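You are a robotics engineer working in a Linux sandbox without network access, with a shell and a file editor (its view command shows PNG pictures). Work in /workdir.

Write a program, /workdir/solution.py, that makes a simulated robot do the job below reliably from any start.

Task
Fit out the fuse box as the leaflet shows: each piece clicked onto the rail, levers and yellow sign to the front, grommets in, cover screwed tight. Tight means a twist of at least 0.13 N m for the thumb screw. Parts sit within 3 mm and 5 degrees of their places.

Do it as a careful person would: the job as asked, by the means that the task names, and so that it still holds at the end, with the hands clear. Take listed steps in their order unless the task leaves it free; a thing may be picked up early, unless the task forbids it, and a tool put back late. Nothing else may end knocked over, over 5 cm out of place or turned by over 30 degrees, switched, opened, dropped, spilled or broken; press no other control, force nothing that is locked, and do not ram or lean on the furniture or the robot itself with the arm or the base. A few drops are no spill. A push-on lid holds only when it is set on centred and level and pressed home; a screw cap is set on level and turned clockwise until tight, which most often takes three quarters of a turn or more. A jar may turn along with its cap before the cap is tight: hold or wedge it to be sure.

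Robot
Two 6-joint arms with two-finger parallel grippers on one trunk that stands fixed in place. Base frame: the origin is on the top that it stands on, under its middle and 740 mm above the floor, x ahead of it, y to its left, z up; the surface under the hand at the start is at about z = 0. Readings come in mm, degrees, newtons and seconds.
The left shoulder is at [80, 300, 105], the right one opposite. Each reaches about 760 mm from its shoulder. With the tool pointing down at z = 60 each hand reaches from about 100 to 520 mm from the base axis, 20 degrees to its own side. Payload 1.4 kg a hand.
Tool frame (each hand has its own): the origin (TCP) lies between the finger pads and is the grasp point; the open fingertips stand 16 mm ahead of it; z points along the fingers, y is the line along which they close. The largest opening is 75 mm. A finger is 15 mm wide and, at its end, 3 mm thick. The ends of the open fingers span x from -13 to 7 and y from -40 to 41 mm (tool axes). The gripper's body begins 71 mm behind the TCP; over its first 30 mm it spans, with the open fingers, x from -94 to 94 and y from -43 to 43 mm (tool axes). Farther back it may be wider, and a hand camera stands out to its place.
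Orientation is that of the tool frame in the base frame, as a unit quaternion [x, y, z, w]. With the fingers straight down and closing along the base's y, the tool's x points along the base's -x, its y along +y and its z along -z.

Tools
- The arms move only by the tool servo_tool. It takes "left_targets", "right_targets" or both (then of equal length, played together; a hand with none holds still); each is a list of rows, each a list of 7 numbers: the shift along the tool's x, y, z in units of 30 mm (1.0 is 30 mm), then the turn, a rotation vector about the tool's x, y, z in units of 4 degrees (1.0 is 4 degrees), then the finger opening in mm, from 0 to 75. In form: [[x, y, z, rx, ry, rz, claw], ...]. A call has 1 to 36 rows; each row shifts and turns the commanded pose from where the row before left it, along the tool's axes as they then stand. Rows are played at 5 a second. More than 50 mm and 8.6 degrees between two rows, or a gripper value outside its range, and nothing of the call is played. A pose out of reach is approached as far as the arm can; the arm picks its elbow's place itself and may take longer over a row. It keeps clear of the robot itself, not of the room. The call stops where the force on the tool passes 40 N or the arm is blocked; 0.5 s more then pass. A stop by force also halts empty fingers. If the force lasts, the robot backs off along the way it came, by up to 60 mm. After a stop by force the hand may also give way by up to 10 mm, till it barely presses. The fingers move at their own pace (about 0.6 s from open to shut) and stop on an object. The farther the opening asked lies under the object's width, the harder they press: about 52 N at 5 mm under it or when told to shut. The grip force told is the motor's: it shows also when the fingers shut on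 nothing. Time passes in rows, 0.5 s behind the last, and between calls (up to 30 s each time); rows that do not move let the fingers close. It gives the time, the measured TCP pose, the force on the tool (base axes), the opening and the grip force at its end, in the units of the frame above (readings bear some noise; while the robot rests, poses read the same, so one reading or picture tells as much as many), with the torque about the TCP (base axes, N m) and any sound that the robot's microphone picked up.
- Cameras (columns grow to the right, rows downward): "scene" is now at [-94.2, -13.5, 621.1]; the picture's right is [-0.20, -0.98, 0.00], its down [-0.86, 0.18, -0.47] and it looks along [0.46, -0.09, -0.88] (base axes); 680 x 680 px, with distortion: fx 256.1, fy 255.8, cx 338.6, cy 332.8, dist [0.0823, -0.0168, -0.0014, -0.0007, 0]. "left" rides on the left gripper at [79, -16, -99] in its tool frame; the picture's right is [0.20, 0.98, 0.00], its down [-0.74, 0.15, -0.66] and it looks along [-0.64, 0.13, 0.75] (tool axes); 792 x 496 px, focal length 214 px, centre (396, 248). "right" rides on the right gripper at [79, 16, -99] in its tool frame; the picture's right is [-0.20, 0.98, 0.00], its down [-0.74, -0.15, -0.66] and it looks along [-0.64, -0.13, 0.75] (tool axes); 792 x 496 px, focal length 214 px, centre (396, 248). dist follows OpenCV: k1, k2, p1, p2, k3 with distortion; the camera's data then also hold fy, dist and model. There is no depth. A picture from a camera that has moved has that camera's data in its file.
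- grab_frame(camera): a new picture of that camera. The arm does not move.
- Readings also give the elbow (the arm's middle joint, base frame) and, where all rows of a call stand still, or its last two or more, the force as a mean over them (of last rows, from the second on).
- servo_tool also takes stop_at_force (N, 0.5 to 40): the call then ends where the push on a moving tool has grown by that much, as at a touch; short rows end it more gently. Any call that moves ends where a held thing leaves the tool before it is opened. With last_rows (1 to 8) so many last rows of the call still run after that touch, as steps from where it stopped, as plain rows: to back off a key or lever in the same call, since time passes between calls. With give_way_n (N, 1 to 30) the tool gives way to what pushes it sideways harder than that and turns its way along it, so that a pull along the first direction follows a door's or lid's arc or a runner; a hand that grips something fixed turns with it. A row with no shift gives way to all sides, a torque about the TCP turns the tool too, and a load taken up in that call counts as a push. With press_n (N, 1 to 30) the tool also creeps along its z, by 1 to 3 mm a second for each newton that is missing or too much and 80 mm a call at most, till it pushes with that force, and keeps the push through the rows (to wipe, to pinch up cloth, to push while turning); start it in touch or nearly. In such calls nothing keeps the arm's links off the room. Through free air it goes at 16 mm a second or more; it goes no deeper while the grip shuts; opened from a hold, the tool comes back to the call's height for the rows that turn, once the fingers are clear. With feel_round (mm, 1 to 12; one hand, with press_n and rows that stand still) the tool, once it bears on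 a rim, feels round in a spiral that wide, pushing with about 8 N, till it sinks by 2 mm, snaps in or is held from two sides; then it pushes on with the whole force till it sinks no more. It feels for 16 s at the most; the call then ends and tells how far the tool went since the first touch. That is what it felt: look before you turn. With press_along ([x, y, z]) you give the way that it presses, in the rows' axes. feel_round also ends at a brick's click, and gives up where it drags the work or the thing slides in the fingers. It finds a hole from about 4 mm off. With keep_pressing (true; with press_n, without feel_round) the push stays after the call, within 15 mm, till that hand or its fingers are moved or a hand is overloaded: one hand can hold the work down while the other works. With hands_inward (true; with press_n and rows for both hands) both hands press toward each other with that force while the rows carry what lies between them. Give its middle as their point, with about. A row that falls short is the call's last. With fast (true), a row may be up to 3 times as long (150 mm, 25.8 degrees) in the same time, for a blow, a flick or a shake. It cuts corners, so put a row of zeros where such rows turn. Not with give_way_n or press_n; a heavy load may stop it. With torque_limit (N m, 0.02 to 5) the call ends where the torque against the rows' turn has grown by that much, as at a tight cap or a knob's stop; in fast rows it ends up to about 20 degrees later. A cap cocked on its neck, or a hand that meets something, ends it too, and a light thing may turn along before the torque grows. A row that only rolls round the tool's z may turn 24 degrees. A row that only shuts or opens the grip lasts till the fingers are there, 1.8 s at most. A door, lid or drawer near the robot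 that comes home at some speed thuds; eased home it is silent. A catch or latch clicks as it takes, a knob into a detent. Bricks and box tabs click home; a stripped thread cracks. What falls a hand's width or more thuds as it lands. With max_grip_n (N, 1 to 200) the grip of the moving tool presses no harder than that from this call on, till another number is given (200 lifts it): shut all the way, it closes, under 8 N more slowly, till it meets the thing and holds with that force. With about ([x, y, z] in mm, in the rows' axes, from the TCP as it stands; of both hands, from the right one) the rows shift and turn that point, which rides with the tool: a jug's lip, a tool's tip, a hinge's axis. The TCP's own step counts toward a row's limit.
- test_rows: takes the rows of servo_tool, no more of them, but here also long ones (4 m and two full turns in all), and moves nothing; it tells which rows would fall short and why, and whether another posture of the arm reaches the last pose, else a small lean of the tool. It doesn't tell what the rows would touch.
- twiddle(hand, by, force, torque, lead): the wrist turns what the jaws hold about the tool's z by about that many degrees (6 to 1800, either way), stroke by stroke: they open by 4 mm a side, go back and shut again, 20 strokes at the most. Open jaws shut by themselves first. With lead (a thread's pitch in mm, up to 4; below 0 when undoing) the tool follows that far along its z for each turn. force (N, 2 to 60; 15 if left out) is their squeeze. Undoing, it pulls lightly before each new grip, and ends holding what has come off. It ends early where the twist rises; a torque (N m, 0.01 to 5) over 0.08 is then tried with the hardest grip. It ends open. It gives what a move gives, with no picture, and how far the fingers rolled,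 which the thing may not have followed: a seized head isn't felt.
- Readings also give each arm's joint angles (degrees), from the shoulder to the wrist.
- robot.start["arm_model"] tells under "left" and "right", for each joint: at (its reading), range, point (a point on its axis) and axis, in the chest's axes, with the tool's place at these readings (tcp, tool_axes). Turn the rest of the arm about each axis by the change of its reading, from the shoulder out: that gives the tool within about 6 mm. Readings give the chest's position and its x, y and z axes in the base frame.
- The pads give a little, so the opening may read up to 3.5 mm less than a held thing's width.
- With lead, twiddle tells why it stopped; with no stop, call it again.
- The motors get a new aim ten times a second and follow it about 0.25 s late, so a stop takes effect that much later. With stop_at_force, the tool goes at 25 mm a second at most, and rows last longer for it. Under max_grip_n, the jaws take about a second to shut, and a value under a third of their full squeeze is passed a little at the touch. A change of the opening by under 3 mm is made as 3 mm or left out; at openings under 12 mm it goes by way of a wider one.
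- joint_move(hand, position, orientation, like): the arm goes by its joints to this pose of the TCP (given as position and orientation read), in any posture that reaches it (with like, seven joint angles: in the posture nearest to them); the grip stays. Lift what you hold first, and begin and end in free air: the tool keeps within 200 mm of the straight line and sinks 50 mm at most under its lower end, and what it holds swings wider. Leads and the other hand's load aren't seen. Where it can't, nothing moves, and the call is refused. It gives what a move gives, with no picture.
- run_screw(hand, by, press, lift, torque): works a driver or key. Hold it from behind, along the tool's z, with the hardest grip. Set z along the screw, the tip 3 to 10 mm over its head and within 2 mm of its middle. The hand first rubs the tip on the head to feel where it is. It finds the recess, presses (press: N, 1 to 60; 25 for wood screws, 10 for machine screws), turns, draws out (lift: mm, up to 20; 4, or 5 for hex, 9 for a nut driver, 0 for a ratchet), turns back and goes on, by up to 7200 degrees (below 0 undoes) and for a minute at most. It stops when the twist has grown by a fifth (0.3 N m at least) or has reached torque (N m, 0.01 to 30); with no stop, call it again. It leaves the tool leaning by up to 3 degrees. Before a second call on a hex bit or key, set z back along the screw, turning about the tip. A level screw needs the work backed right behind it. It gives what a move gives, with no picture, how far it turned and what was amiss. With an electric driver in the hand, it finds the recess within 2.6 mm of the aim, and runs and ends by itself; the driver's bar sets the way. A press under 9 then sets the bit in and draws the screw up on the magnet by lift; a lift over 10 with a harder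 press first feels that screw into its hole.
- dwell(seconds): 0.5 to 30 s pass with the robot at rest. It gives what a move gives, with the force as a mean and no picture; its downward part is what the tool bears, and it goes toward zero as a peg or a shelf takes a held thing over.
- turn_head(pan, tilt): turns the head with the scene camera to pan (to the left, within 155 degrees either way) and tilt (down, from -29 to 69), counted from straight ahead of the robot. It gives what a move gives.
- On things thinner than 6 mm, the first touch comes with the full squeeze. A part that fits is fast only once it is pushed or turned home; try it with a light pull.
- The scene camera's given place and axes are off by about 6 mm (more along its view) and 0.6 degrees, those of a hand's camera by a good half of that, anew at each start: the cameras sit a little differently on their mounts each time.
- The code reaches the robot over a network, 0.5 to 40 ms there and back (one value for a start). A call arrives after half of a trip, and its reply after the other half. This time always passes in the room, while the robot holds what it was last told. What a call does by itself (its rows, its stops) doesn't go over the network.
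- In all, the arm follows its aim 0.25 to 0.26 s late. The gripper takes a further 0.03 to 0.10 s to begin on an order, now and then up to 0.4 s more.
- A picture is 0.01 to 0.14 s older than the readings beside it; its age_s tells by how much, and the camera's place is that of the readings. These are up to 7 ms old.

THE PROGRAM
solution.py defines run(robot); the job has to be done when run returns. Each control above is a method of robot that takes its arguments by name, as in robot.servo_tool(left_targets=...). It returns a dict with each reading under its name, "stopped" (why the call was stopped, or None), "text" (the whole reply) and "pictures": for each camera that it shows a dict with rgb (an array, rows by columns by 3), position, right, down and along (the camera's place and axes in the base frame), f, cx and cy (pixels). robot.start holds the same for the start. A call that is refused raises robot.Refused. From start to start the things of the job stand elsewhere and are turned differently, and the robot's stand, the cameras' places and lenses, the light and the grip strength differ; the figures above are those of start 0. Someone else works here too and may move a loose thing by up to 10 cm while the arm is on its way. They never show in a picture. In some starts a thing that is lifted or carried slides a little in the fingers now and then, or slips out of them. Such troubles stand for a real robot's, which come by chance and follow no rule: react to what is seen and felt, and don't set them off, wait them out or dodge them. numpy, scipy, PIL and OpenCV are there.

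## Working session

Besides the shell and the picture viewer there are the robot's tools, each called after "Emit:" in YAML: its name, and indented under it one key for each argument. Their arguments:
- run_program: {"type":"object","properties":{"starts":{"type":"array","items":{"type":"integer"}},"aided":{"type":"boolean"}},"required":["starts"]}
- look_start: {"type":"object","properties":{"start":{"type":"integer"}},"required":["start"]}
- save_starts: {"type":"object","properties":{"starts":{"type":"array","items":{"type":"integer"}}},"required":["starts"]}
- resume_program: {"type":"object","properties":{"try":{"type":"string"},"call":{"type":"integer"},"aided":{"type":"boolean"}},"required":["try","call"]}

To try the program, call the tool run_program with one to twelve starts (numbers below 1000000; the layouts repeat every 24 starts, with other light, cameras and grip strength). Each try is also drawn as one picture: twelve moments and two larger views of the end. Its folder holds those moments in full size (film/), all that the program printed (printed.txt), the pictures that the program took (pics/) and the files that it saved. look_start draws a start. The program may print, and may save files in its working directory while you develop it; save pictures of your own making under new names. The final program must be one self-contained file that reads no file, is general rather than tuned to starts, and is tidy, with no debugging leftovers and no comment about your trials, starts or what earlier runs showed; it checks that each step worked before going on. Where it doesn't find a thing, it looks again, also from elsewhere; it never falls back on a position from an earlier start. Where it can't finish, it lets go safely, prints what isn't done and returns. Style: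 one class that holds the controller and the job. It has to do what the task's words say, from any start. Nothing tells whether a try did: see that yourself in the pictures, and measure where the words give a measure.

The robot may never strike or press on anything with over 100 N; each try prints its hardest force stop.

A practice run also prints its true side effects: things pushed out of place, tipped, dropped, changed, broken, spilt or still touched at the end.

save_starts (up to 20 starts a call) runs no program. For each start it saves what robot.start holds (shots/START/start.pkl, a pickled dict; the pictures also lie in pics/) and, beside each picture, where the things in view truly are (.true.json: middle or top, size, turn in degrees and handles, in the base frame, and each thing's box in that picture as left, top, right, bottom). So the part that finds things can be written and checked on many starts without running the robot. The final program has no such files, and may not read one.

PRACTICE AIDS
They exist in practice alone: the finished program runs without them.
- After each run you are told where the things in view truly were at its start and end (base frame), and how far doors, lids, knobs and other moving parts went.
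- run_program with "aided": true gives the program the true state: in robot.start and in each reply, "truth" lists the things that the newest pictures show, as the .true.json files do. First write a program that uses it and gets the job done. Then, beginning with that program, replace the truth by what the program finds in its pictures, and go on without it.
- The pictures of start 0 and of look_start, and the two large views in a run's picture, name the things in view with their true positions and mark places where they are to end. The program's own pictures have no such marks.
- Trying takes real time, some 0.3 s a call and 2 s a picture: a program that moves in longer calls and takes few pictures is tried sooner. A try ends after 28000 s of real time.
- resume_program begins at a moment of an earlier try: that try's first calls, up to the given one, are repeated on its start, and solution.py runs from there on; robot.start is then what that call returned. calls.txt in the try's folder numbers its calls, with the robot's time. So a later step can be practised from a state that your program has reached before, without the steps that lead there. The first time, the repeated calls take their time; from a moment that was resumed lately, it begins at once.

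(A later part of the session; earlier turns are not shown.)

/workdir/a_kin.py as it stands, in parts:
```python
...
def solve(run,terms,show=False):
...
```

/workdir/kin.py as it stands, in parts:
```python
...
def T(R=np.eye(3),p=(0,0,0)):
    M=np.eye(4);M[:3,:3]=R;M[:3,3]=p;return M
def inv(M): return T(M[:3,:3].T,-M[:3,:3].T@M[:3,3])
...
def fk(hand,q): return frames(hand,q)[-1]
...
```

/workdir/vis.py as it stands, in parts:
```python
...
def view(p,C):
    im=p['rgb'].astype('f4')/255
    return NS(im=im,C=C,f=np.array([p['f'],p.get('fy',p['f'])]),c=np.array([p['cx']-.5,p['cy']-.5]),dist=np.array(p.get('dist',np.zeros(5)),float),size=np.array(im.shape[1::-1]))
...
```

View /workdir/v/a.png

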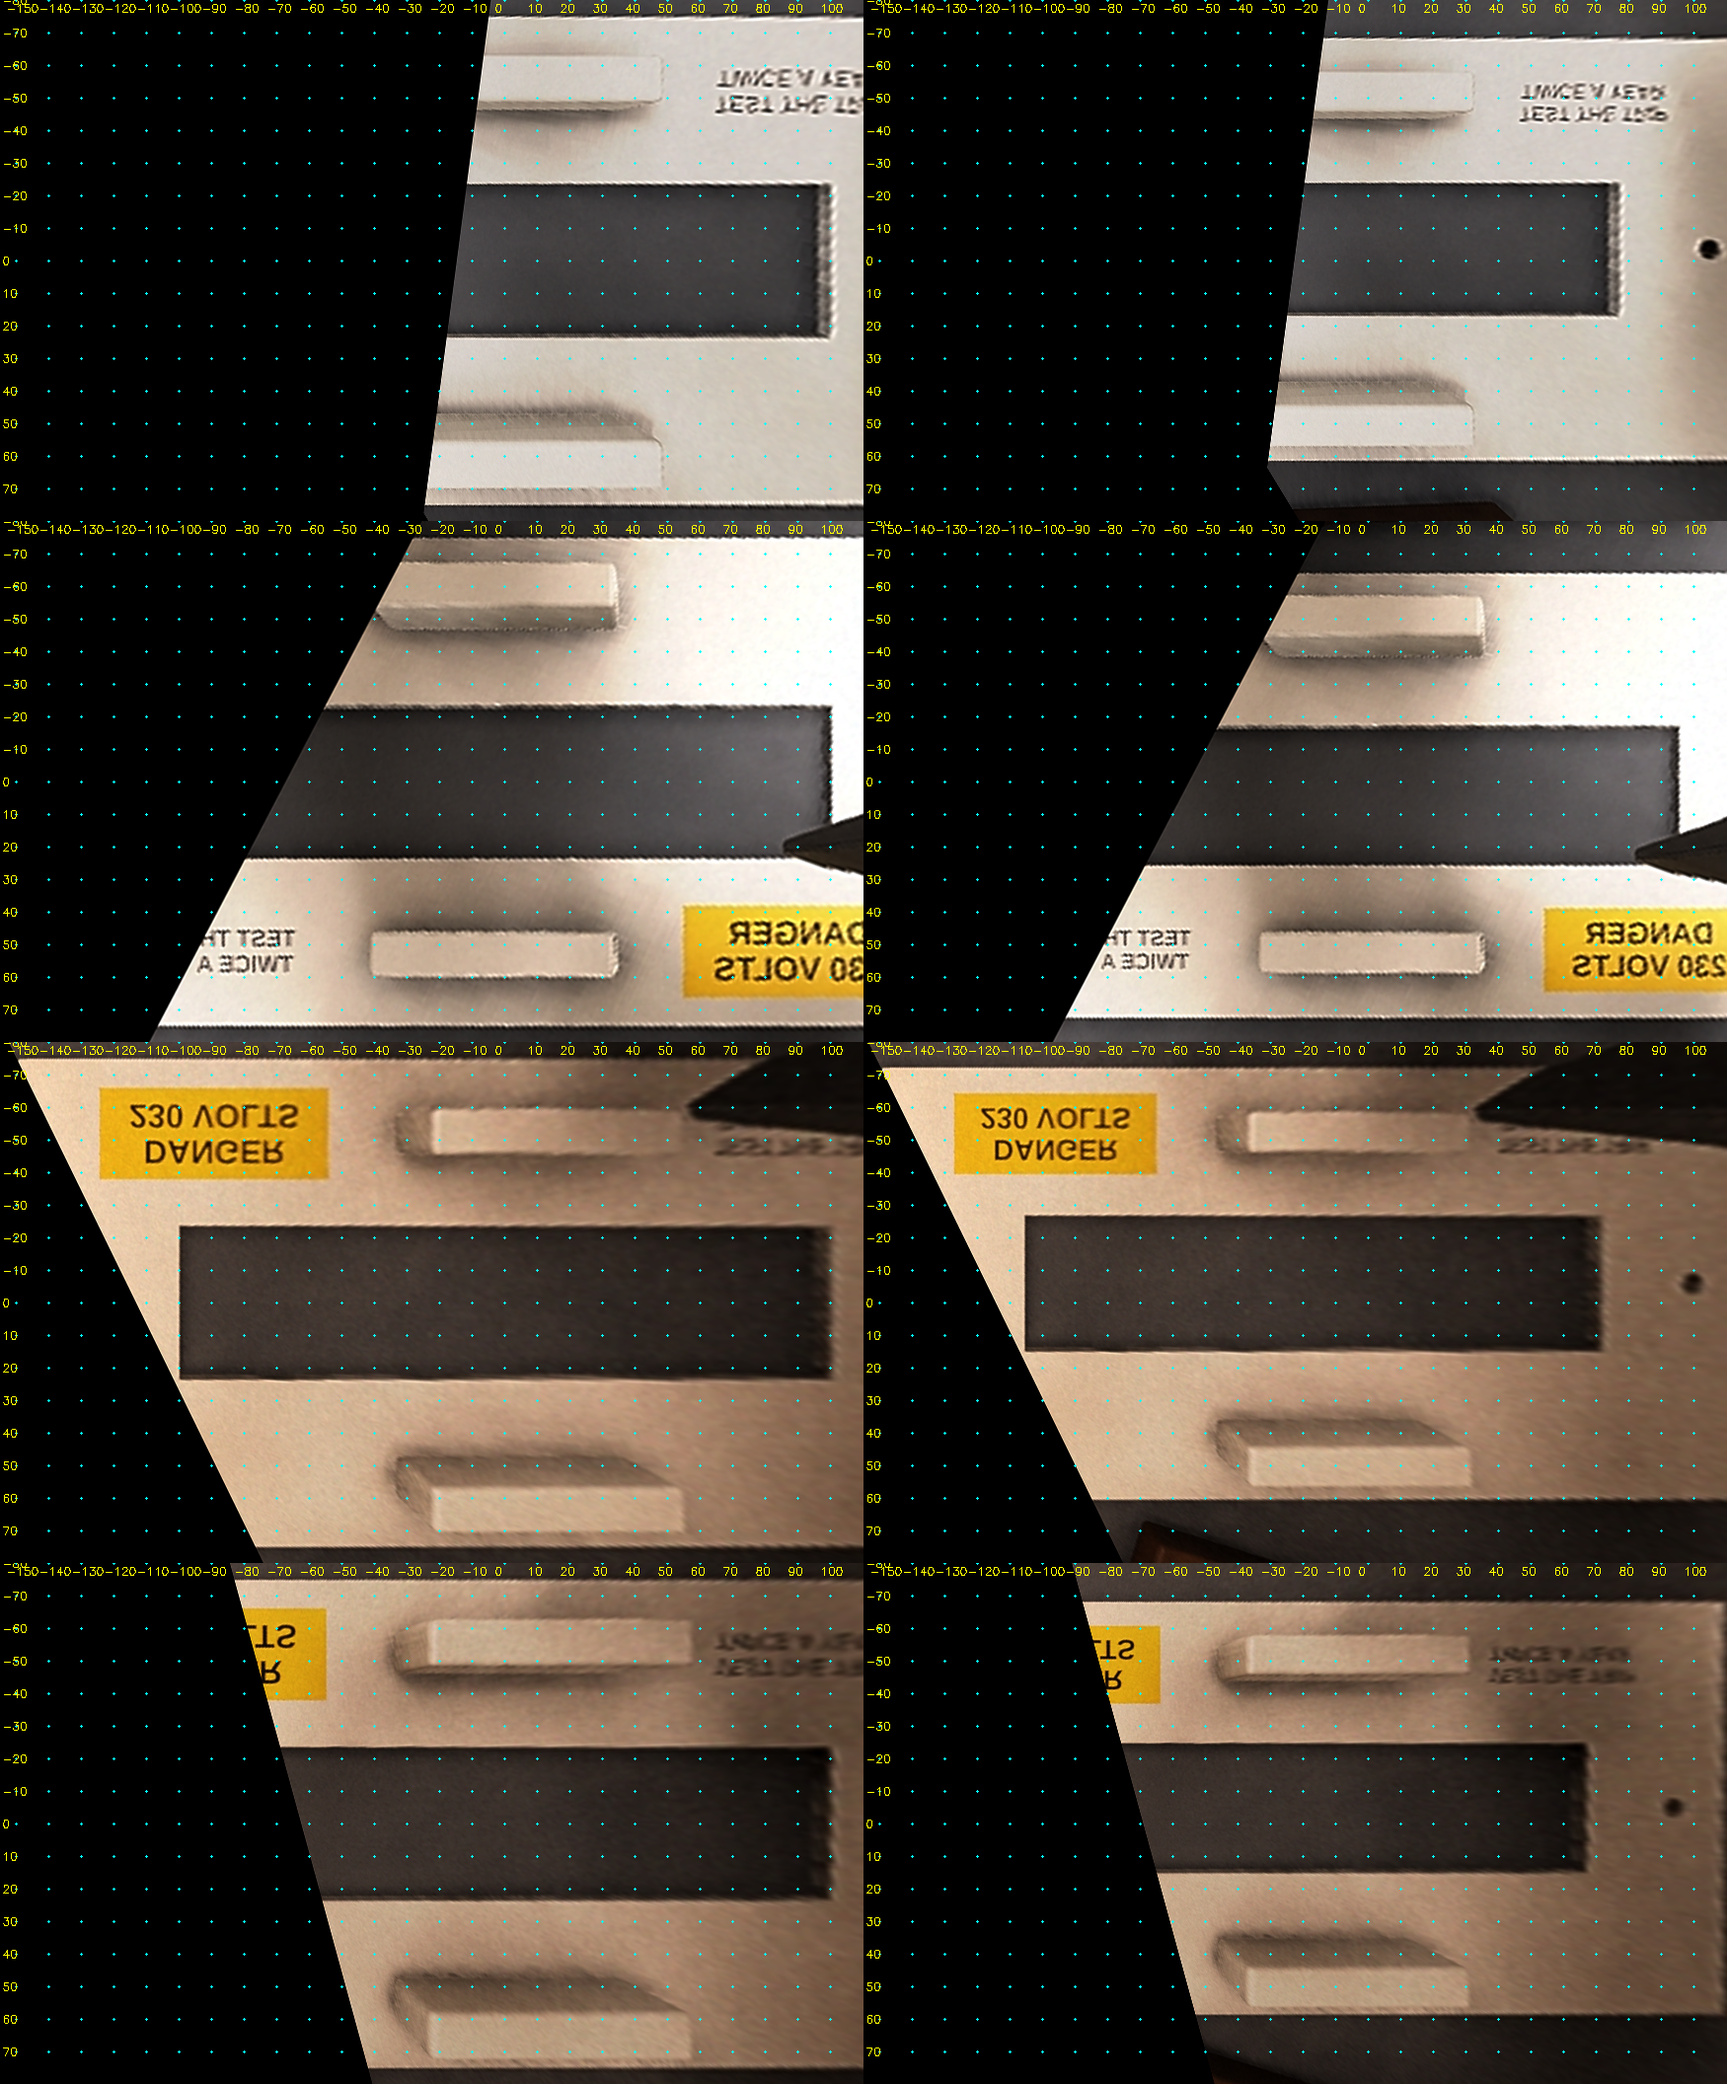

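```bash
mkdir -p /workdir/src && cd /workdir/src && cat > 1_geometry.py <<'E'
"""Fits out the fuse box: grommets, rail pieces, cover and thumb screws.

Things are known by their shapes and found by matching those shapes to the edges
in the cameras' pictures. The box serves as a target for calibrating the arms. A
planner chooses grasps, and sets a thing down on the bench for a new grasp where
no single grasp takes it to its place.

Lengths are in mm and angles in degrees; poses are 4 x 4 matrices. The box's frame
has x to the right, y to the back and z up, with its origin on the bench.
"""
import functools
import itertools
from types import SimpleNamespace as Record

import cv2
import numpy as np
from numpy.linalg import inv, norm
from scipy.optimize import least_squares
from scipy.spatial import ConvexHull
from scipy.spatial.transform import Rotation

X, Y, Z = 0, 1, 2


# ---------------------------------------------------------------- rigid motions

def shift(x=0.0, y=0.0, z=0.0):
    offset = np.stack(np.broadcast_arrays(x, y, z), -1)
    pose = np.zeros(offset.shape[:-1] + (4, 4)) + np.eye(4)
    pose[..., :3, 3] = offset
    return pose


def turn(axis, angle):
    angle = np.radians(angle)
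    i, j = (axis + 1) % 3, (axis + 2) % 3
    pose = np.zeros(np.shape(angle) + (4, 4)) + np.eye(4)
    pose[..., i, i] = pose[..., j, j] = np.cos(angle)
    pose[..., j, i], pose[..., i, j] = np.sin(angle), -np.sin(angle)
    return pose


def from_vector(vector):
    """The pose with this shift and rotation vector."""
    vector = np.asarray(vector, float)
    pose = shift(*vector.T[:3])
    pose[..., :3, :3] = Rotation.from_rotvec(np.radians(vector[..., 3:])).as_matrix()
    return pose


def to_vector(pose):
    rotation = np.degrees(Rotation.from_matrix(pose[..., :3, :3]).as_rotvec())
    return np.concatenate([pose[..., :3, 3], rotation], -1)


def carry(pose, points):
    """Points moved by a pose, or by each of many."""
    points = np.asarray(points)
    if points.ndim == 1:
        return pose[..., :3, :3] @ points + pose[..., :3, 3]
    return points @ np.swapaxes(pose[..., :3, :3], -1, -2) + pose[..., None, :3, 3]


def apart(a, b):
    """Distance and angle between poses."""
    step = to_vector(inv(a) @ b)
    return norm(step[..., :3], axis=-1), norm(step[..., 3:], axis=-1)


def about(point, motion):
    return shift(*point) @ motion @ shift(*-np.asarray(point))


def grid(*ranges):
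    return np.array(list(itertools.product(*ranges)), float)


def unit(vectors):
    return vectors / np.maximum(norm(vectors, axis=-1, keepdims=True), 1e-9)


# ---------------------------------------------------------------- the arms

SIDE = {'left': 1, 'right': -1}
BASE = {hand: np.array([60.0, 300.0 * side, 0.0]) for hand, side in SIDE.items()}
JOINTS = ((Z, (0, 0, 0), 0), (Y, (20, 0, 105), 0), (Y, (0, 0, 264), -90),
          (Y, (245, 0, 60), -90), (X, (0, 0, -74), 0), (Z, (0, 0, 0), 0))
FLANGE = shift(-44, 0, -166.3) @ turn(Y, 180)
LOWEST = np.array([-140, -75, 24, -88, -88, -118])
HIGHEST = np.array([140, 115, 172, 88, 88, 118])
MASSES = ((1, 1.2, (0, 0, 132)), (2, 1.0, (125, 0, 50)), (3, 0.45, (0, 0, -55)),
          (4, 0.4, (0, 0, -10)), (6, 0.7, (-40, 0, -95)))
SAG = np.array([0, 0.04, 0, 0.55, 0.8, 0])          # degrees per N m, unseen by the motors
STIFFNESS = np.array([1.5, 1.5, 1.5, 0.18, 0.18, 0.18])     # N m per degree


def links(hand, q):
    """The frames of the six joints and of the tool."""
    q, frame, frames = np.asarray(q, float), shift(*BASE[hand]), []
    for k, (axis, place, rest) in enumerate(JOINTS):
        frame = frame @ shift(*place) @ turn(axis, q[..., k] + rest)
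        frames.append(frame)
    return frames + [frame @ FLANGE]


def forward(hand, q):
    return links(hand, q)[-1]


def inverse(hand, pose):
    """Joint angles for tool poses, and the room left to the nearest joint limit."""
    wrist = pose @ inv(FLANGE)
    x, y, z = np.moveaxis(wrist[..., :3, 3] - BASE[hand], -1, 0)
    swing = np.arctan2(y, x)
    rest = turn(Z, -np.degrees(swing)) @ wrist
    pitch = np.arctan2(rest[..., 0, 2], rest[..., 2, 2])
    out, up = np.hypot(x, y) + 74 * np.sin(pitch) - 20, z + 74 * np.cos(pitch) - 105
    upper, fore = 264, np.hypot(245, 60)
    bend = np.arccos(np.clip((out ** 2 + up ** 2 - upper ** 2 - fore ** 2) / (2 * upper * fore), -1, 1))
    shoulder = np.arctan2(out, up) - np.arctan2(fore * np.sin(bend), upper + fore * np.cos(bend))
    elbow = bend + np.arctan2(60, 245)
    q = np.degrees(np.stack([swing, shoulder, elbow, pitch + np.pi - shoulder - elbow,
                             np.arcsin(np.clip(-rest[..., 1, 2], -1, 1)),
                             np.arctan2(rest[..., 1, 0], rest[..., 1, 1])], -1))
    q = (q + 180) % 360 - 180
    return q, np.minimum(q - LOWEST, HIGHEST - q).min(-1)


def joint_torques(frames, point, force):
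    return np.stack([(np.cross(point - frame[..., :3, 3], force) * frame[..., :3, axis]).sum(-1)
                     for frame, (axis, _, _) in zip(frames, JOINTS)], -1) / 1000


def sag(hand, q):
    frames = links(hand, q)
    return SAG * sum(joint_torques(frames, carry(frames[link], place), (0, 0, -9.81 * mass))
                     * (np.arange(6) <= link) for link, mass, place in MASSES)


E
cat > 2_shapes.py <<'E'
# ---------------------------------------------------------------- shapes

WHITE, BENCH, DARK, BLACK = (.85, .85, .82), (.38, .38, .39), (.2, .2, .2), (.12, .12, .12)
METAL = (.6, .6, .6)                # mirrors its surroundings: its edges may go either way
CAPS = {'red isolator': (.75, .15, .12), 'yellow trip switch': (.88, .75, .15),
        'orange cooker trip': (.9, .5, .13), 'purple ring trip': (.5, .27, .68),
        'blue heater trip': (.2, .38, .7), 'black shed trip': (.17, .17, .17),
        'green lighting trip': (.25, .58, .25), 'blanking piece': (.68, .68, .68)}
WIDE = ('red isolator', 'yellow trip switch')
GROMMET, COVER, SCREW = 'cable grommet', 'cover', 'thumb screw'
BOX, LEAFLET, HOLDER, UNKNOWN = 'box', 'leaflet', 'screw holder', 'unknown'
RIM, RAIL_TOP, POST_X, NOTCH_X, WALL_Y = 69.0, 22.3, 132.0, 60.0, 73.5
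PLATE, SHOULDER, NOSE = 4.0, 44.0, 62.0
SHANK, NECK, HEAD = 11.0, 19.0, 31.0
BOTH = (-1, 1)


def disc(x, y, radius, heights, sides=16):
    angles = np.arange(sides) * 2 * np.pi / sides
    return np.array([(x + radius * np.cos(a), y + radius * np.sin(a), z) for a in angles for z in heights])


def decal(xs, ys, z):
    return grid(xs, ys, (z, z + .05))


def solid(parts, step=3.0):
    """A shape made of convex parts (corners, colour), with points all along its edges."""
    planes, starts, points, along, shiny = [], [], [], [], []
    for corners, colour in parts:
        hull = ConvexHull(corners)
        faces = hull.equations
        starts.append(sum(map(len, planes)))
        planes.append(faces[np.unique(faces.round(4) + 0.0, axis=0, return_index=True)[1]])
        for face, side in zip(*np.nonzero(hull.neighbors > np.arange(len(faces))[:, None])):
            a, b = corners[np.delete(hull.simplices[face], side)]
            length = norm(b - a)
            if faces[face, :3] @ faces[hull.neighbors[face, side], :3] < .999 and length > .9:
                count = max(1, round(length / step))
                points.append(a + (b - a) * (np.arange(count)[:, None] + .5) / count)
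                along += [(b - a) / length] * count
                shiny += [colour is METAL] * count
    points, corners = np.vstack(points), np.vstack([part[0] for part in parts])
    keep = np.unique((points * 2 + .123).round(), axis=0, return_index=True)[1]
    middle = (corners.min(0) + corners.max(0)) / 2
    return Record(parts=[part[0] for part in parts], colours=np.array([part[1] for part in parts]),
                  planes=np.vstack(planes), starts=np.array(starts), corners=corners, middle=middle,
                  radius=norm(corners - middle, axis=1).max(), points=points[keep],
                  along=np.array(along)[keep], shiny=np.array(shiny)[keep])


def finger_parts(hand, width):
    parts = []
    for side, root, end, thick in ((-1, -53.5, -61.4, 24.2), (1, -49.2, -67.9, 22.7)):
        levels = ((14.8, -5.7, 0, 1.85), (-12.6, -28, .4, 6.8), (root, -60, 2.8, thick), (end, -60, 2.8, thick))
        cuts = [grid((back, 7), SIDE[hand] * side * (width / 2 + np.array([inner, outer])), (z,))
                for z, back, inner, outer in levels]
        parts += [(np.vstack(pair), DARK) for pair in zip(cuts, cuts[1:])]
    return parts


def palm_parts(hand, width):
    return [(grid((-92, 9), SIDE[hand] * (width / 2 + np.array([-37, 20])), (-77, -62)), DARK),
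            (grid((-90, 5), (-46, 46), (-100, -64)), DARK), (disc(-44, 0, 31, (-165, -90), 12), DARK)]


@functools.lru_cache(maxsize=64)
def gripper(hand, width):
    """The gripper's shape, with points that stand for it in checks of clearance."""
    parts = finger_parts(hand, width) + palm_parts(hand, width)
    camera = (carry(shift(82, -16 * SIDE[hand], -103) @ turn(Y, -41), grid((-16, 16), (-18, 18), (-22, 8))), DARK)
    stalk = (grid((-20, 70), (-22, 22), (-135, -105)), DARK)
    shape = solid(parts, 50)
    shape.skin = np.vstack([solid(parts[:6], 11).points, solid(parts[6:] + [camera, stalk], 22).points,
                            parts[0][0], parts[3][0], parts[7][0], camera[0]])
    return shape


def half_width(kind):
    return 17.7 if kind in WIDE else 8.7


def piece_parts(kind):
    """The first part is the coloured cap; the lever is towards -y."""
    half = half_width(kind)
    xs = (-half, half)
    parts = [(grid(xs, (-22.5, 22.5), (52, NOSE)), CAPS[kind]), (grid(xs, (-40.5, 40.5), (4, SHOULDER)), WHITE),
             (grid(xs, (-22.5, 22.5), (SHOULDER - 1, 52)), WHITE)]
    for s in BOTH:
        foot = ((40.5, 0), (40.5, 5), (17.9, 5), (17.9, 1.5), (19.4, 0))
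        parts.append((np.array([(x, s * y, z) for x in xs for y, z in foot]), WHITE))
    if kind != 'blanking piece':
        parts += [(grid((4.2 - half, half - 4.2), (-15.7, -9.2), (NOSE, 69.7)),
                   WHITE if kind == 'black shed trip' else BLACK),
                  (decal((2.8 - half, half - 2.8), (-17, 2), NOSE), BLACK)]
        parts += [(disc(x, 32 * s, 4.2, (SHOULDER, SHOULDER + .05), 10), DARK)
                  for s in BOTH for x in ((-9, 9) if kind in WIDE else (0,))]
    return parts


def box_parts():
    height = (11, RIM)
    parts = [(grid((-165, 165), (-85, 85), (0, 11.5)), (.36, .22, .15)),
             (grid((-149, 149), (-74, 74), (11, 14)), (.68, .68, .66)),
             (grid((-150, 150), (-75, -72), height), WHITE), (grid((-150, 150), (72, 75), (11, 45)), WHITE),
             (grid((-47.2, 47.2), (72, 75), (44, RIM)), WHITE),
             (grid((-109, 109), (-17.5, 17.5), (RAIL_TOP - 2, RAIL_TOP)), (.52, .49, .34))]
    for s in BOTH:
        parts += [(grid((150 * s, 147 * s), (-75, 75), height), WHITE),
                  (grid((72.8 * s, 150 * s), (72, 75), (44, RIM)), WHITE),
                  (disc(POST_X * s, 0, 7.2, height), WHITE), (disc(POST_X * s, 0, 2.5, (RIM, RIM + .05), 10), BLACK),
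                  (grid((100 * s, 106.5 * s), (-20, 20), (RAIL_TOP - 1, 34)), (.5, .5, .52))]
    return parts + [(decal((18 * k - 6, 18 * k + 6), (-2.5, 2.5), RAIL_TOP), (.36, .35, .31)) for k in range(-5, 6)]


def cover_parts():
    parts = [(decal((-125, -55), (-66, -38), PLATE), (.9, .8, .2))]
    for s in BOTH:
        for xs, ys in (((-150, 150), (23.5 * s, 75 * s)), ((100 * s, 150 * s), (-24, 24))):
            parts += [(grid(xs, ys, (0, PLATE - .1)), (.6, .6, .6)), (grid(xs, ys, (PLATE - .1, PLATE)), WHITE)]
        parts += [(grid((-34, 34), (46 * s, 58 * s), (PLATE, 20)), WHITE),
                  (disc(POST_X * s, 0, 3.2, (PLATE, PLATE + .05), 10), DARK)]
    return parts


def grommet_parts():
    flanges = [np.vstack([grid((-17, 17), (2.9 * s, 6.2 * s), (0, 26.4)),
                          grid((-16.3, 16.3), (2.2 * s, 6.8 * s), (.7, 25.7))]) for s in BOTH]
    return [(flange, (.16, .16, .16)) for flange in flanges] + [(grid((-13, 13), (-3, 3), (3, 26.2)), (.06, .06, .06))]


def screw_parts():
    return [(disc(0, 0, 9.3, (NECK, HEAD), 24), METAL), (disc(0, 0, 5, (SHANK, NECK + 1)), METAL),
            (disc(0, 0, 2.4, (0, SHANK + 1), 12), METAL)]


def holder_parts():
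    grey = (.27, .27, .3)
    return ([(grid((-37, 37), (-10, 10), (0, 14)), grey), (grid((-49, 49), (-7, 7), (0, 3)), grey)]
            + [(disc(43 * s, 0, 3.3, (3, 3.5), 12), METAL) for s in BOTH])


def leaflet_parts():
    """A board that leans back, cut into strips so that its height map follows the slope."""
    cuts = [grid((-210, 210), (-96.5 + 193 * t, -93 + 193 * t), (265 * t,)) for t in np.linspace(0, 1, 17)]
    return [(np.vstack(pair), WHITE) for pair in zip(cuts, cuts[1:])]


# ---------------------------------------------------------------- grasps

FINGER = np.array([(7, 16), (-7, 16), (-29, -12), (-61, -50), (7, -50)], float)     # tool x, z


def pinches(site, width, face, barred, leans, cost=0.0):
    """Grasps that close along the y axis of a site in a thing.

    For each lean from the site's -z, and for both ways round, the fingers are set so that
    they cover most of the face and stay out of what is barred. Both are rectangles
    (x, x, z, z) of the site.
    """
    inner = grid(np.arange(-30, 7, 1.5), np.arange(-10, 15.5, 1.5))
    inner = inner[inner[:, 0] > np.interp(inner[:, 1], FINGER[3:0:-1, 1], FINGER[3:0:-1, 0])]
    edge = np.vstack([np.linspace(a, b, 30) for a, b in zip(FINGER, np.roll(FINGER, -1, 0))])
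    xs, zs = np.arange(face[0] - 20, face[1] + 20, .5), np.arange(face[2] - 20, face[3] + 20, .5)
    middle = np.reshape(face, (2, 2)).mean(1)

    def count(points, x0, x1, z0, z1):
        x, z = xs[:, None] + points[:, 0], zs[:, None] + points[:, 1]
        return ((x > x0) & (x < x1)).astype('f4') @ ((z > z0) & (z < z1)).astype('f4').T

    grasps = []
    for lean, way in itertools.product(leans, (0, 180)):
        tool = turn(Y, 180 + lean) @ turn(Z, way)
        plane = tool[np.ix_((X, Z), (X, Z))].T
        area = count(inner @ plane, *face) * 1.5 ** 2
        blocked = sum(count(edge @ plane, *part) for part in barred) > 0
        pad = middle - np.array([-2, 5]) @ plane
        merit = np.where(blocked, -np.inf, area - 12 * np.hypot(xs[:, None] - pad[0], zs - pad[1]))
        i, k = np.unravel_index(merit.argmax(), merit.shape)
        if area[i, k] > 55:
            grasps.append(Record(pose=site @ shift(xs[i], 0, zs[k]) @ tool, width=width, lean=lean,
                                 cost=cost + 150 / area[i, k]))
    return grasps


FAR = 500
MIRROR = (np.eye(4), turn(Z, 180))


@functools.lru_cache
def piece_grasps(half):
    grasps = []
    for side in MIRROR:
        across_nose = pinches(side, 45, (-half, half, SHOULDER, NOSE),
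                              [(-half - 2, half + 2, -FAR, SHOULDER + 2)] + [(half - 2, FAR, -FAR, NOSE + 3)],
                              (12, 0, -12, -24, -36, -44, -50, -56, -66, -78, -90, -105, -120, -130, -136))
        for grasp in across_nose:
            grasp.seats = side is MIRROR[0] and grasp.lean >= -24
        grasps += across_nose
        for end in BOTH:
            site = side @ shift(0, 0, SHOULDER / 2) @ turn(X, -90 * end)
            across_end = pinches(site, SHOULDER, (-half, half, 22.5, 40.5),
                                 [(-half - 2, half + 2, -FAR, 25), (half - 2.5, FAR, -FAR, FAR)],
                                 (-46, -54, -70, -90, -110, -126, -134), cost=1.0)
            for grasp in across_end:
                grasp.seats = False
            grasps += across_end
    return grasps


def seating(grasps, most):
    for grasp in grasps:
        grasp.seats = abs(grasp.lean) <= most
    return grasps


@functools.lru_cache
def model(kind):
    """Shape of a kind of thing, the poses that it rests in, and its grasps."""
    upright, grasps = [np.eye(4)], []
    if kind in CAPS:
        shape, grasps = solid(piece_parts(kind), 2), piece_grasps(half_width(kind))
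        rests = upright + [shift(z=half_width(kind)) @ turn(Y, 90 * s) @ shift(z=-31) for s in BOTH]
    elif kind == GROMMET:
        shape, rests = solid(grommet_parts(), 1.5), upright
        grasps = seating(pinches(np.eye(4), 13.5, (-17, 17, 8, 26.4), [(-FAR, FAR, -FAR, 9)],
                                 (-45, -35, -22, -10, 0, 10, 22, 35, 45)), 45)
    elif kind == SCREW:
        shape, rests = solid(screw_parts(), 1.5), [shift(z=9.3) @ turn(Y, 90) @ shift(z=-22), shift(z=3)]
        grasps = seating(pinches(np.eye(4), 18.6, (-7, 7, NECK, HEAD), [(-FAR, FAR, -FAR, 15), (7, FAR, -FAR, NECK)],
                                 (0, -15, -30, -45, -52, -60, -75, -90)), 60)
    elif kind == COVER:
        shape, rests = solid(cover_parts(), 4), upright
        for y, x in itertools.product((-52, 52), (-14, 0, 14)):
            grasps += seating(pinches(shift(x, y), 12, (-18, 18, PLATE, 20), [(-FAR, FAR, -FAR, PLATE + 2.5)],
                                      (-30, -15, 0, 15, 30), cost=abs(x) / 14), 30)
    else:
        parts = {BOX: box_parts, HOLDER: holder_parts, LEAFLET: leaflet_parts}[kind]()
        shape, rests = solid(parts, {BOX: 5, HOLDER: 2, LEAFLET: 12}[kind]), upright
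    hull = solid([(part, WHITE) for part in shape.parts if np.ptp(part, axis=0).min() > 1], 14)
    return Record(shape=shape, rests=rests, grasps=grasps, skin=np.vstack([hull.points, hull.corners[::2]]))


def levelled(kind, pose):
    """The resting pose next to this one."""
    thing = model(kind)
    up = pose[2, :3]
    rest = max(thing.rests, key=lambda rest: rest[2, 2] * up[2] if kind == SCREW and abs(up[2]) > .7
               else -abs(rest[2, 2]) if kind == SCREW else rest[2, :3] @ up)
    axis = Z if abs(rest[2, 2]) < .5 else X
    heading = np.degrees(np.arctan2(pose[1, axis], pose[0, axis]) - np.arctan2(rest[1, axis], rest[0, axis]))
    level = turn(Z, heading) @ rest
    return shift(*(carry(pose, thing.shape.middle) - carry(level, thing.shape.middle))[:2]) @ level


E
cat > 3_vision.py <<'E'
# ---------------------------------------------------------------- vision

def camera_pose(picture):
    pose = shift(*picture['position'])
    u, _, v = np.linalg.svd(np.stack([picture['right'], picture['down'], picture['along']], 1))
    pose[:3, :3] = u @ v
    return pose


def make_view(picture, pose):
    """A picture freed of distortion, with its camera."""
    focal = np.array([picture['f'], picture.get('fy', picture['f'])], float)
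    centre = np.array([picture['cx'], picture['cy']]) - .5
    image = np.asarray(picture['rgb'], 'f4') / 255
    if np.any(picture.get('dist', 0)):
        matrix = np.array([[focal[0], 0, centre[0]], [0, focal[1], centre[1]], [0, 0, 1]])
        image = cv2.undistort(image, matrix, np.array(picture['dist'], float))
    return Record(image=image, pose=pose, focal=focal, centre=centre, size=np.array(image.shape[1::-1]),
                  own=[], slopes={})


def project(view, points):
    local = (points - view.pose[:3, 3]) @ view.pose[:3, :3]
    return local[..., :2] / np.maximum(local[..., 2:], 1e-3) * view.focal + view.centre


def rays(view, pixels):
    flat = (pixels - view.centre) / view.focal
    return unit(np.concatenate([flat, np.ones_like(flat[..., :1])], -1)) @ view.pose[:3, :3].T


def sample(image, pixels):
    """Image values at an array (rows, columns, 2) of places."""
    return cv2.remap(image, pixels.astype('f4'), None, cv2.INTER_LINEAR)


def cast(bodies, origin, directions):
    """What rays meet first among bodies (shape, pose) and the bench."""
    count = len(directions)
    hit = Record(depth=np.minimum(origin[2] / np.maximum(-directions[:, 2], 1e-6), 5000),
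                 colour=np.tile(BENCH, (count, 1)), normal=np.zeros((count, 3)),
                 body=np.full(count, -1), part=np.full(count, -1))
    for number, (shape, pose) in enumerate(bodies):
        start, local = carry(inv(pose), origin), directions @ pose[:3, :3]
        towards = shape.middle - start
        reach = local @ towards
        near = np.nonzero((towards @ towards - reach ** 2 < shape.radius ** 2) & (reach > -shape.radius))[0]
        for k in np.array_split(near, len(near) // 4000 + 1) if len(near) else ():
            slope = (local[k] @ shape.planes[:, :3].T).astype('f4')
            slope[slope == 0] = 1e-9
            meets = -(shape.planes[:, :3] @ start + shape.planes[:, 3]).astype('f4') / slope
            entering = np.where(slope < 0, meets, -np.inf)
            enter = np.maximum.reduceat(entering, shape.starts, 1)
            leave = np.minimum.reduceat(np.where(slope > 0, meets, np.inf), shape.starts, 1)
            enter[(enter > leave) | (enter < 0)] = np.inf
            first = enter.min(1) < hit.depth[k]
            k, depth, part = k[first], enter[first].min(1), enter[first].argmin(1)
            normal = shape.planes[(entering[first] == depth[:, None]).argmax(1), :3] @ pose[:3, :3].T
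            hit.depth[k], hit.body[k], hit.part[k], hit.normal[k] = depth, number, part, normal
            hit.colour[k] = shape.colours[part] * (.72 + .28 * np.clip(normal[:, 2:], -.5, 1))
    return hit


def outline(view, shape, pose, others, every=1):
    """The points of a shape's edges that should show, with the contrast across them."""
    eye = view.pose[:3, 3]
    points = carry(pose, shape.points)
    pixels = project(view, points)
    k = np.nonzero((pixels > 3).all(1) & (pixels < view.size - 4).all(1)
                   & ((points - eye) @ view.pose[:3, 2] > 15))[0][::every]
    points, pixels, along, shiny = points[k], pixels[k], shape.along[k] @ pose[:3, :3].T, shape.shiny[k]
    sight = unit(points - eye)
    across = np.cross(sight, along)
    aside = unit(across) * .2 / view.focal[0]
    hit = cast([(shape, pose)] + others, eye, np.vstack([sight - aside, sight + aside]))
    depth, body, colour, normal = (value.reshape(2, len(k), *value.shape[1:])
                                   for value in (hit.depth, hit.body, hit.colour, hit.normal))
    contrast = colour[1] - colour[0]
    crease = (abs(depth[1] - depth[0]) > 2) | ((normal[0] * normal[1]).sum(1) < .7)
    shows = ((abs(depth.min(0) - norm(points - eye, axis=1)) < 1.5) & (norm(across, axis=1) > .25)
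             & (body == 0).any(0) & np.where(shiny, crease, norm(contrast, axis=1) > .14))
    contrast[shiny] = .2
    normals = unit(project(view, points + along * .1) - pixels)[:, ::-1] * (-1, 1)
    normals *= np.sign(((project(view, points + across * .1) - pixels) * normals).sum(1))[:, None]
    return Record(points=shape.points[k][shows], pixels=pixels[shows], normals=normals[shows],
                  contrast=contrast[shows], shiny=shiny[shows])


def probe(view, edges, reach):
    """How far along its normal each edge lies in the picture, and how clear it is."""
    steps = np.arange(-reach - 1.5, reach + 1.51, .5)
    line = edges.pixels[:, None] + steps[:, None] * edges.normals[:, None]
    along = edges.normals[:, None, ::-1] * (-1, 1)
    profile = sum(cv2.remap(view.image, (line + a * along).astype('f4'), None, cv2.INTER_CUBIC,
                            borderMode=cv2.BORDER_REPLICATE) for a in (-1, 0, 1)) / 3
    profile = (profile * unit(edges.contrast)[:, None]).sum(2)
    slope = (profile[:, 4:] + profile[:, 3:-1] - profile[:, 1:-3] - profile[:, :-4]) / 2
    slope[edges.shiny] = abs(slope[edges.shiny])
    before, here, after, steps = slope[:, :-2], slope[:, 1:-1], slope[:, 2:], steps[3:-3]
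    merit = np.minimum(here / norm(edges.contrast, axis=1)[:, None], .5) * np.exp(-.8 * (steps / reach) ** 2)
    merit[(here < before) | (here <= after)] = -1
    best = np.arange(len(merit)), merit.argmax(1)
    offset = steps[best[1]] + .25 * (before - after)[best] / np.minimum((before + after - 2 * here)[best], -1e-6)
    clear = np.where(merit[best] > 0, np.clip((here[best] - .025) / .08, 0, 1), 0)
    return np.where(clear > 0, offset, 0), clear


def slopes(view, blur):
    """Gradients of the picture's log colours, scaled to the height of a step."""
    if blur not in view.slopes:
        smooth = cv2.GaussianBlur(np.log(view.image + .06), (0, 0), blur)
        view.slopes[blur] = [cv2.Sobel(smooth, -1, *way) * np.hypot(blur, 1) * .31 for way in ((1, 0), (0, 1))]
    return view.slopes[blur]


def sweep(view, shape, pose, others, axes, reach, coarse=2.0, mask=None):
    """The shift within the xy plane of axes that lays the outline best on the picture's edges."""
    distance = max((carry(pose, shape.middle) - view.pose[:3, 3]) @ view.pose[:3, 2], 60)
    scale = view.focal[0] / distance
    step = max(coarse / scale, reach / 14)
    edges = outline(view, shape, pose, others, max(1, len(shape.points) // 400))
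    if len(edges.points) < 8:
        return 0.0, pose
    span = np.arange(-(reach // step), reach // step + .5) * step
    offsets = grid(span, span) @ axes[:3, :2].T
    pixels = project(view, carry(pose, edges.points).astype('f4') + offsets[:, None].astype('f4'))
    by_x, by_y = ((sample(slope, pixels) * unit(edges.contrast).astype('f4')).sum(2) / 1.73
                  for slope in slopes(view, min((1, 1.5, 2.2, 3.2, 4.5), key=lambda b: abs(b - .55 * step * scale))))
    nx, ny = edges.normals.T.astype('f4')
    across = by_x * nx + by_y * ny
    match = np.clip((np.where(edges.shiny, abs(across), across) - .5 * abs(by_y * nx - by_x * ny)) / .3, -.3, 1)
    if mask is not None:
        match *= sample(mask, pixels)
    merit = match.mean(1) * (1 - .1 * (offsets ** 2).sum(1) / max(reach, 1) ** 2)
    return merit.max(), shift(*offsets[merit.argmax()]) @ pose


def fit(view, shape, prior, others, spread, axes=np.eye(4), start=None, reaches=(5, 3, 2, 2)):
    """The pose that lays a shape's edges on the picture's.

    spread tells how far it may be from the prior, along and about the given axes. The
    result's support is the share of the edges that were found where they should be.
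    """
    pivot = shift(*shape.middle)
    pivot[:3, :3] = prior[:3, :3].T @ axes[:3, :3]
    back, belief = inv(pivot), np.diag(np.asarray(spread, float) ** -2)
    pose = prior if start is None else start
    for reach in reaches:
        edges = outline(view, shape, pose, others)
        if len(edges.points) < 8:
            return Record(pose=pose, support=0.0, count=0, information=belief, pivot=pivot)
        offset, clear = probe(view, edges, reach)
        goal = (edges.pixels * edges.normals).sum(1) + offset
        for _ in range(3):
            nudged = pose @ pivot @ from_vector(np.eye(7, 6, -1) * .02) @ back
            places = (project(view, carry(nudged, edges.points)) * edges.normals).sum(2)
            slope, miss = (places[1:] - places[0]) / .02, goal - places[0]
            weighted = slope * clear / (1 + (4 * miss / reach) ** 2) ** 2 / (reach / 2) ** 2
            information = weighted @ slope.T + belief
            pull = weighted @ miss - belief @ to_vector(back @ inv(prior) @ pose @ pivot)
            pose = pose @ pivot @ from_vector(np.linalg.solve(information, pull)) @ back
    found = clear * (abs(miss) < .8)
    return Record(pose=pose, support=found.mean(), count=found.sum(), information=information, pivot=pivot)


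def track(view, shape, prior, others, spread, axes=np.eye(4)):
    """Like fit, but first searches as far as spread allows in the xy plane of the axes."""
    middle, frame = carry(prior, shape.middle), axes.copy()
    frame[:3, 3] = middle
    step = np.degrees(4 / shape.radius)
    count = min(int(2 * spread[5] / step), 6)
    trials = sorted((sweep(view, shape, frame @ turn(Z, k * step) @ inv(frame) @ prior, others, axes,
                           2 * max(spread[:2])) for k in range(-count, count + 1)), key=lambda trial: -trial[0])
    starts = [prior] + [pose for _, pose in trials[:2]]
    return max((fit(view, shape, prior, others, spread, axes, start) for start in starts),
               key=lambda result: result.count * result.support)


def difference(view, shape, first, second, others):
    """Evidence, from the colours alone, that a shape has the first pose rather than the second."""
    corners = project(view, carry(first, shape.corners))
    low, high = np.maximum(corners.min(0), 0), np.minimum(corners.max(0), view.size - 1)
    if (high <= low).any():
        return 0.0
    step = max(1.0, (high - low).max() / 110)
    pixels = grid(np.arange(low[0], high[0], step), np.arange(low[1], high[1], step))
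    a, b = (cast([(shape, pose)] + others, view.pose[:3, 3], rays(view, pixels)) for pose in (first, second))
    change = np.log(a.colour / b.colour)
    both = (norm(change, axis=1) > .5) & (a.body <= 0) & (b.body <= 0)
    if both.sum() < 6:
        return 0.0
    seen, change = np.log(sample(view.image, pixels[both][None])[0] + .03), change[both]
    change -= change.mean(0)
    return float(((seen - seen.mean(0)) * change).sum() / max((change ** 2).sum(), 1e-6) * np.sqrt(both.sum()))


E
cd /workdir && cat src/1_*.py src/2_*.py src/3_*.py > core0.py && cat > t2.py <<'E'
import time
t=time.time()
from core0 import *
import kin
np.set_printoptions(precision=1,suppress=True,linewidth=200)
q=np.array([20,10,100,50,20,-70.]); print(abs(forward('left',q)-kin.fk('left',q)).max(),inverse('left',forward('left',q)),sag('left',q))
for k in ('blue heater trip','red isolator',GROMMET,SCREW,COVER,BOX,LEAFLET):
    m=model(k); print(k,len(m.shape.points),len(m.skin),len(m.grasps),round(time.time()-t,1))
    if k in('blue heater trip',GROMMET,SCREW):
        for g in m.grasps[:30]: print('   ',g.lean,g.pose[:3,3],g.pose[:3,0].round(1),round(g.cost,2),g.seats)
print(len(gripper('left',60).skin))
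E
python t2.py
```

```text
2.220446049250313e-16 (array([ 20.,  10., 100.,  50.,  20., -70.]), np.float64(38.0)) [ 0.   0.3  0.   0.3 -0.2  0. ]
blue heater trip 792 148 98 0.8
    12 [-13.2   0.   68. ] [-1.   0.   0.2] 2.3 True
    12 [-0.7  0.  63.5] [ 1.   0.  -0.2] 0.88 True
    0 [-12.7   0.   65. ] [-1.  0. -0.] 1.39 True
    0 [-0.7  0.  62. ] [1. 0. 0.] 0.67 True
    -12 [-11.2   0.   63. ] [-1.   0.  -0.2] 1.06 True
    -12 [-3.7  0.  63.5] [1.  0.  0.2] 0.85 True
    -24 [-9.7  0.  63.5] [-0.9  0.  -0.4] 1.0 True
    -24 [-6.7  0.  63.5] [0.9 0.  0.4] 0.97 True
    -36 [-9.2  0.  63.5] [-0.8  0.  -0.6] 0.95 False
    -36 [-8.7  0.  63.5] [0.8 0.  0.6] 1.03 False
    -44 [-9.7  0.  62.5] [-0.7  0.  -0.7] 0.94 False
    -44 [-9.7  0.  62.5] [0.7 0.  0.7] 0.98 False
    -50 [-10.2   0.   62. ] [-0.6  0.  -0.8] 0.98 False
    -50 [-10.2   0.   62. ] [0.6 0.  0.8] 0.97 False
    -56 [-10.7   0.   61. ] [-0.6  0.  -0.8] 0.97 False
    -56 [-10.7   0.   61.5] [0.6 0.  0.8] 0.94 False
    -66 [-11.2   0.   59. ] [-0.4  0.  -0.9] 0.94 False
    -66 [-11.2   0.   62. ] [0.4 0.  0.9] 1.0 False
    -78 [-10.7   0.   56.5] [-0.2  0.  -1. ] 0.83 False
    -78 [-10.7   0.   63. ] [0.2 0.  1. ] 1.03 False
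    -90 [-9.7  0.  53. ] [ 0.  0. -1.] 0.74 False
    -90 [-11.7   0.   64.5] [-0.  0.  1.] 1.19 False
    -105 [-10.7   0.   53. ] [ 0.3  0.  -1. ] 0.88 False
    -105 [-16.2   0.   63.5] [-0.3  0.   1. ] 2.08 False
    -120 [-10.7   0.   53.5] [ 0.5  0.  -0.9] 1.04 False
    -130 [-10.2   0.   54.5] [ 0.6  0.  -0.8] 1.19 False
    -136 [-9.7  0.  56. ] [ 0.7  0.  -0.7] 1.36 False
    -46 [-10.2 -41.5  22. ] [-0.7  0.7 -0. ] 2.03 False
    -46 [-10.2 -41.5  22. ] [ 0.7 -0.7  0. ] 2.03 False
    -54 [-11.2 -40.5  22. ] [-0.6  0.8 -0. ] 2.09 False
red isolator 1050 192 98 0.9
cable grommet 786 128 18 1.0
    -45 [-5.   0.  25.5] [-0.7  0.  -0.7] 0.6 True
    -45 [ 2.   0.  25.5] [0.7 0.  0.7] 0.32 True
    -35 [-4.5  0.  26.5] [-0.8  0.  -0.6] 0.65 True
    -35 [ 3.5  0.  26.5] [0.8 0.  0.6] 0.36 True
    -22 [-3.5  0.  26.5] [-0.9  0.  -0.4] 0.6 True
    -22 [ 2.5  0.  26.5] [0.9 0.  0.4] 0.41 True
    -10 [-3.  0. 26.] [-1.   0.  -0.2] 0.52 True
    -10 [ 1.5  0.  26. ] [1.  0.  0.2] 0.44 True
    0 [-3.  0. 25.] [-1.  0. -0.] 0.43 True
    0 [ 3.  0. 25.] [1. 0. 0.] 0.43 True
    10 [-1.5  0.  26. ] [-1.   0.   0.2] 0.44 True
    10 [ 3.  0. 26.] [ 1.   0.  -0.2] 0.52 True
    22 [-2.5  0.  26.5] [-0.9  0.   0.4] 0.41 True
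    22 [ 3.5  0.  26.5] [ 0.9  0.  -0.4] 0.6 True
    35 [-3.5  0.  26.5] [-0.8  0.   0.6] 0.36 True
    35 [ 4.5  0.  26.5] [ 0.8  0.  -0.6] 0.65 True
    45 [-2.   0.  25.5] [-0.7  0.   0.7] 0.32 True
    45 [ 5.   0.  25.5] [ 0.7  0.  -0.7] 0.6 True
thumb screw 536 208 13 1.0
    0 [-2.5  0.  32. ] [-1.  0. -0.] 0.85 True
    0 [-0.5  0.  31. ] [1. 0. 0.] 0.93 True
    -15 [-4.   0.  32.5] [-1.   0.  -0.3] 0.91 True
    -15 [-1.   0.  33.5] [1.  0.  0.3] 0.89 True
    -30 [-4.   0.  32.5] [-0.9  0.  -0.5] 0.97 True
    -30 [-1.5  0.  32.5] [0.9 0.  0.5] 0.89 True
    -45 [-4.   0.  31.5] [-0.7  0.  -0.7] 1.01 True
    -45 [-3.  0. 32.] [0.7 0.  0.7] 0.88 True
    -52 [-5.5  0.  30.5] [-0.6  0.  -0.8] 0.98 True
    -52 [-2.5  0.  32.5] [0.6 0.  0.8] 0.9 True
    -60 [-5.5  0.  29.5] [-0.5  0.  -0.9] 0.98 True
    -75 [-8.  0. 26.] [-0.3  0.  -1. ] 0.93 False
    -90 [-5.  0. 26.] [ 0.  0. -1.] 0.93 False
cover 1174 352 60 1.1
box 2748 1100 0 1.1
leaflet 1352 1182 0 1.1
368
```

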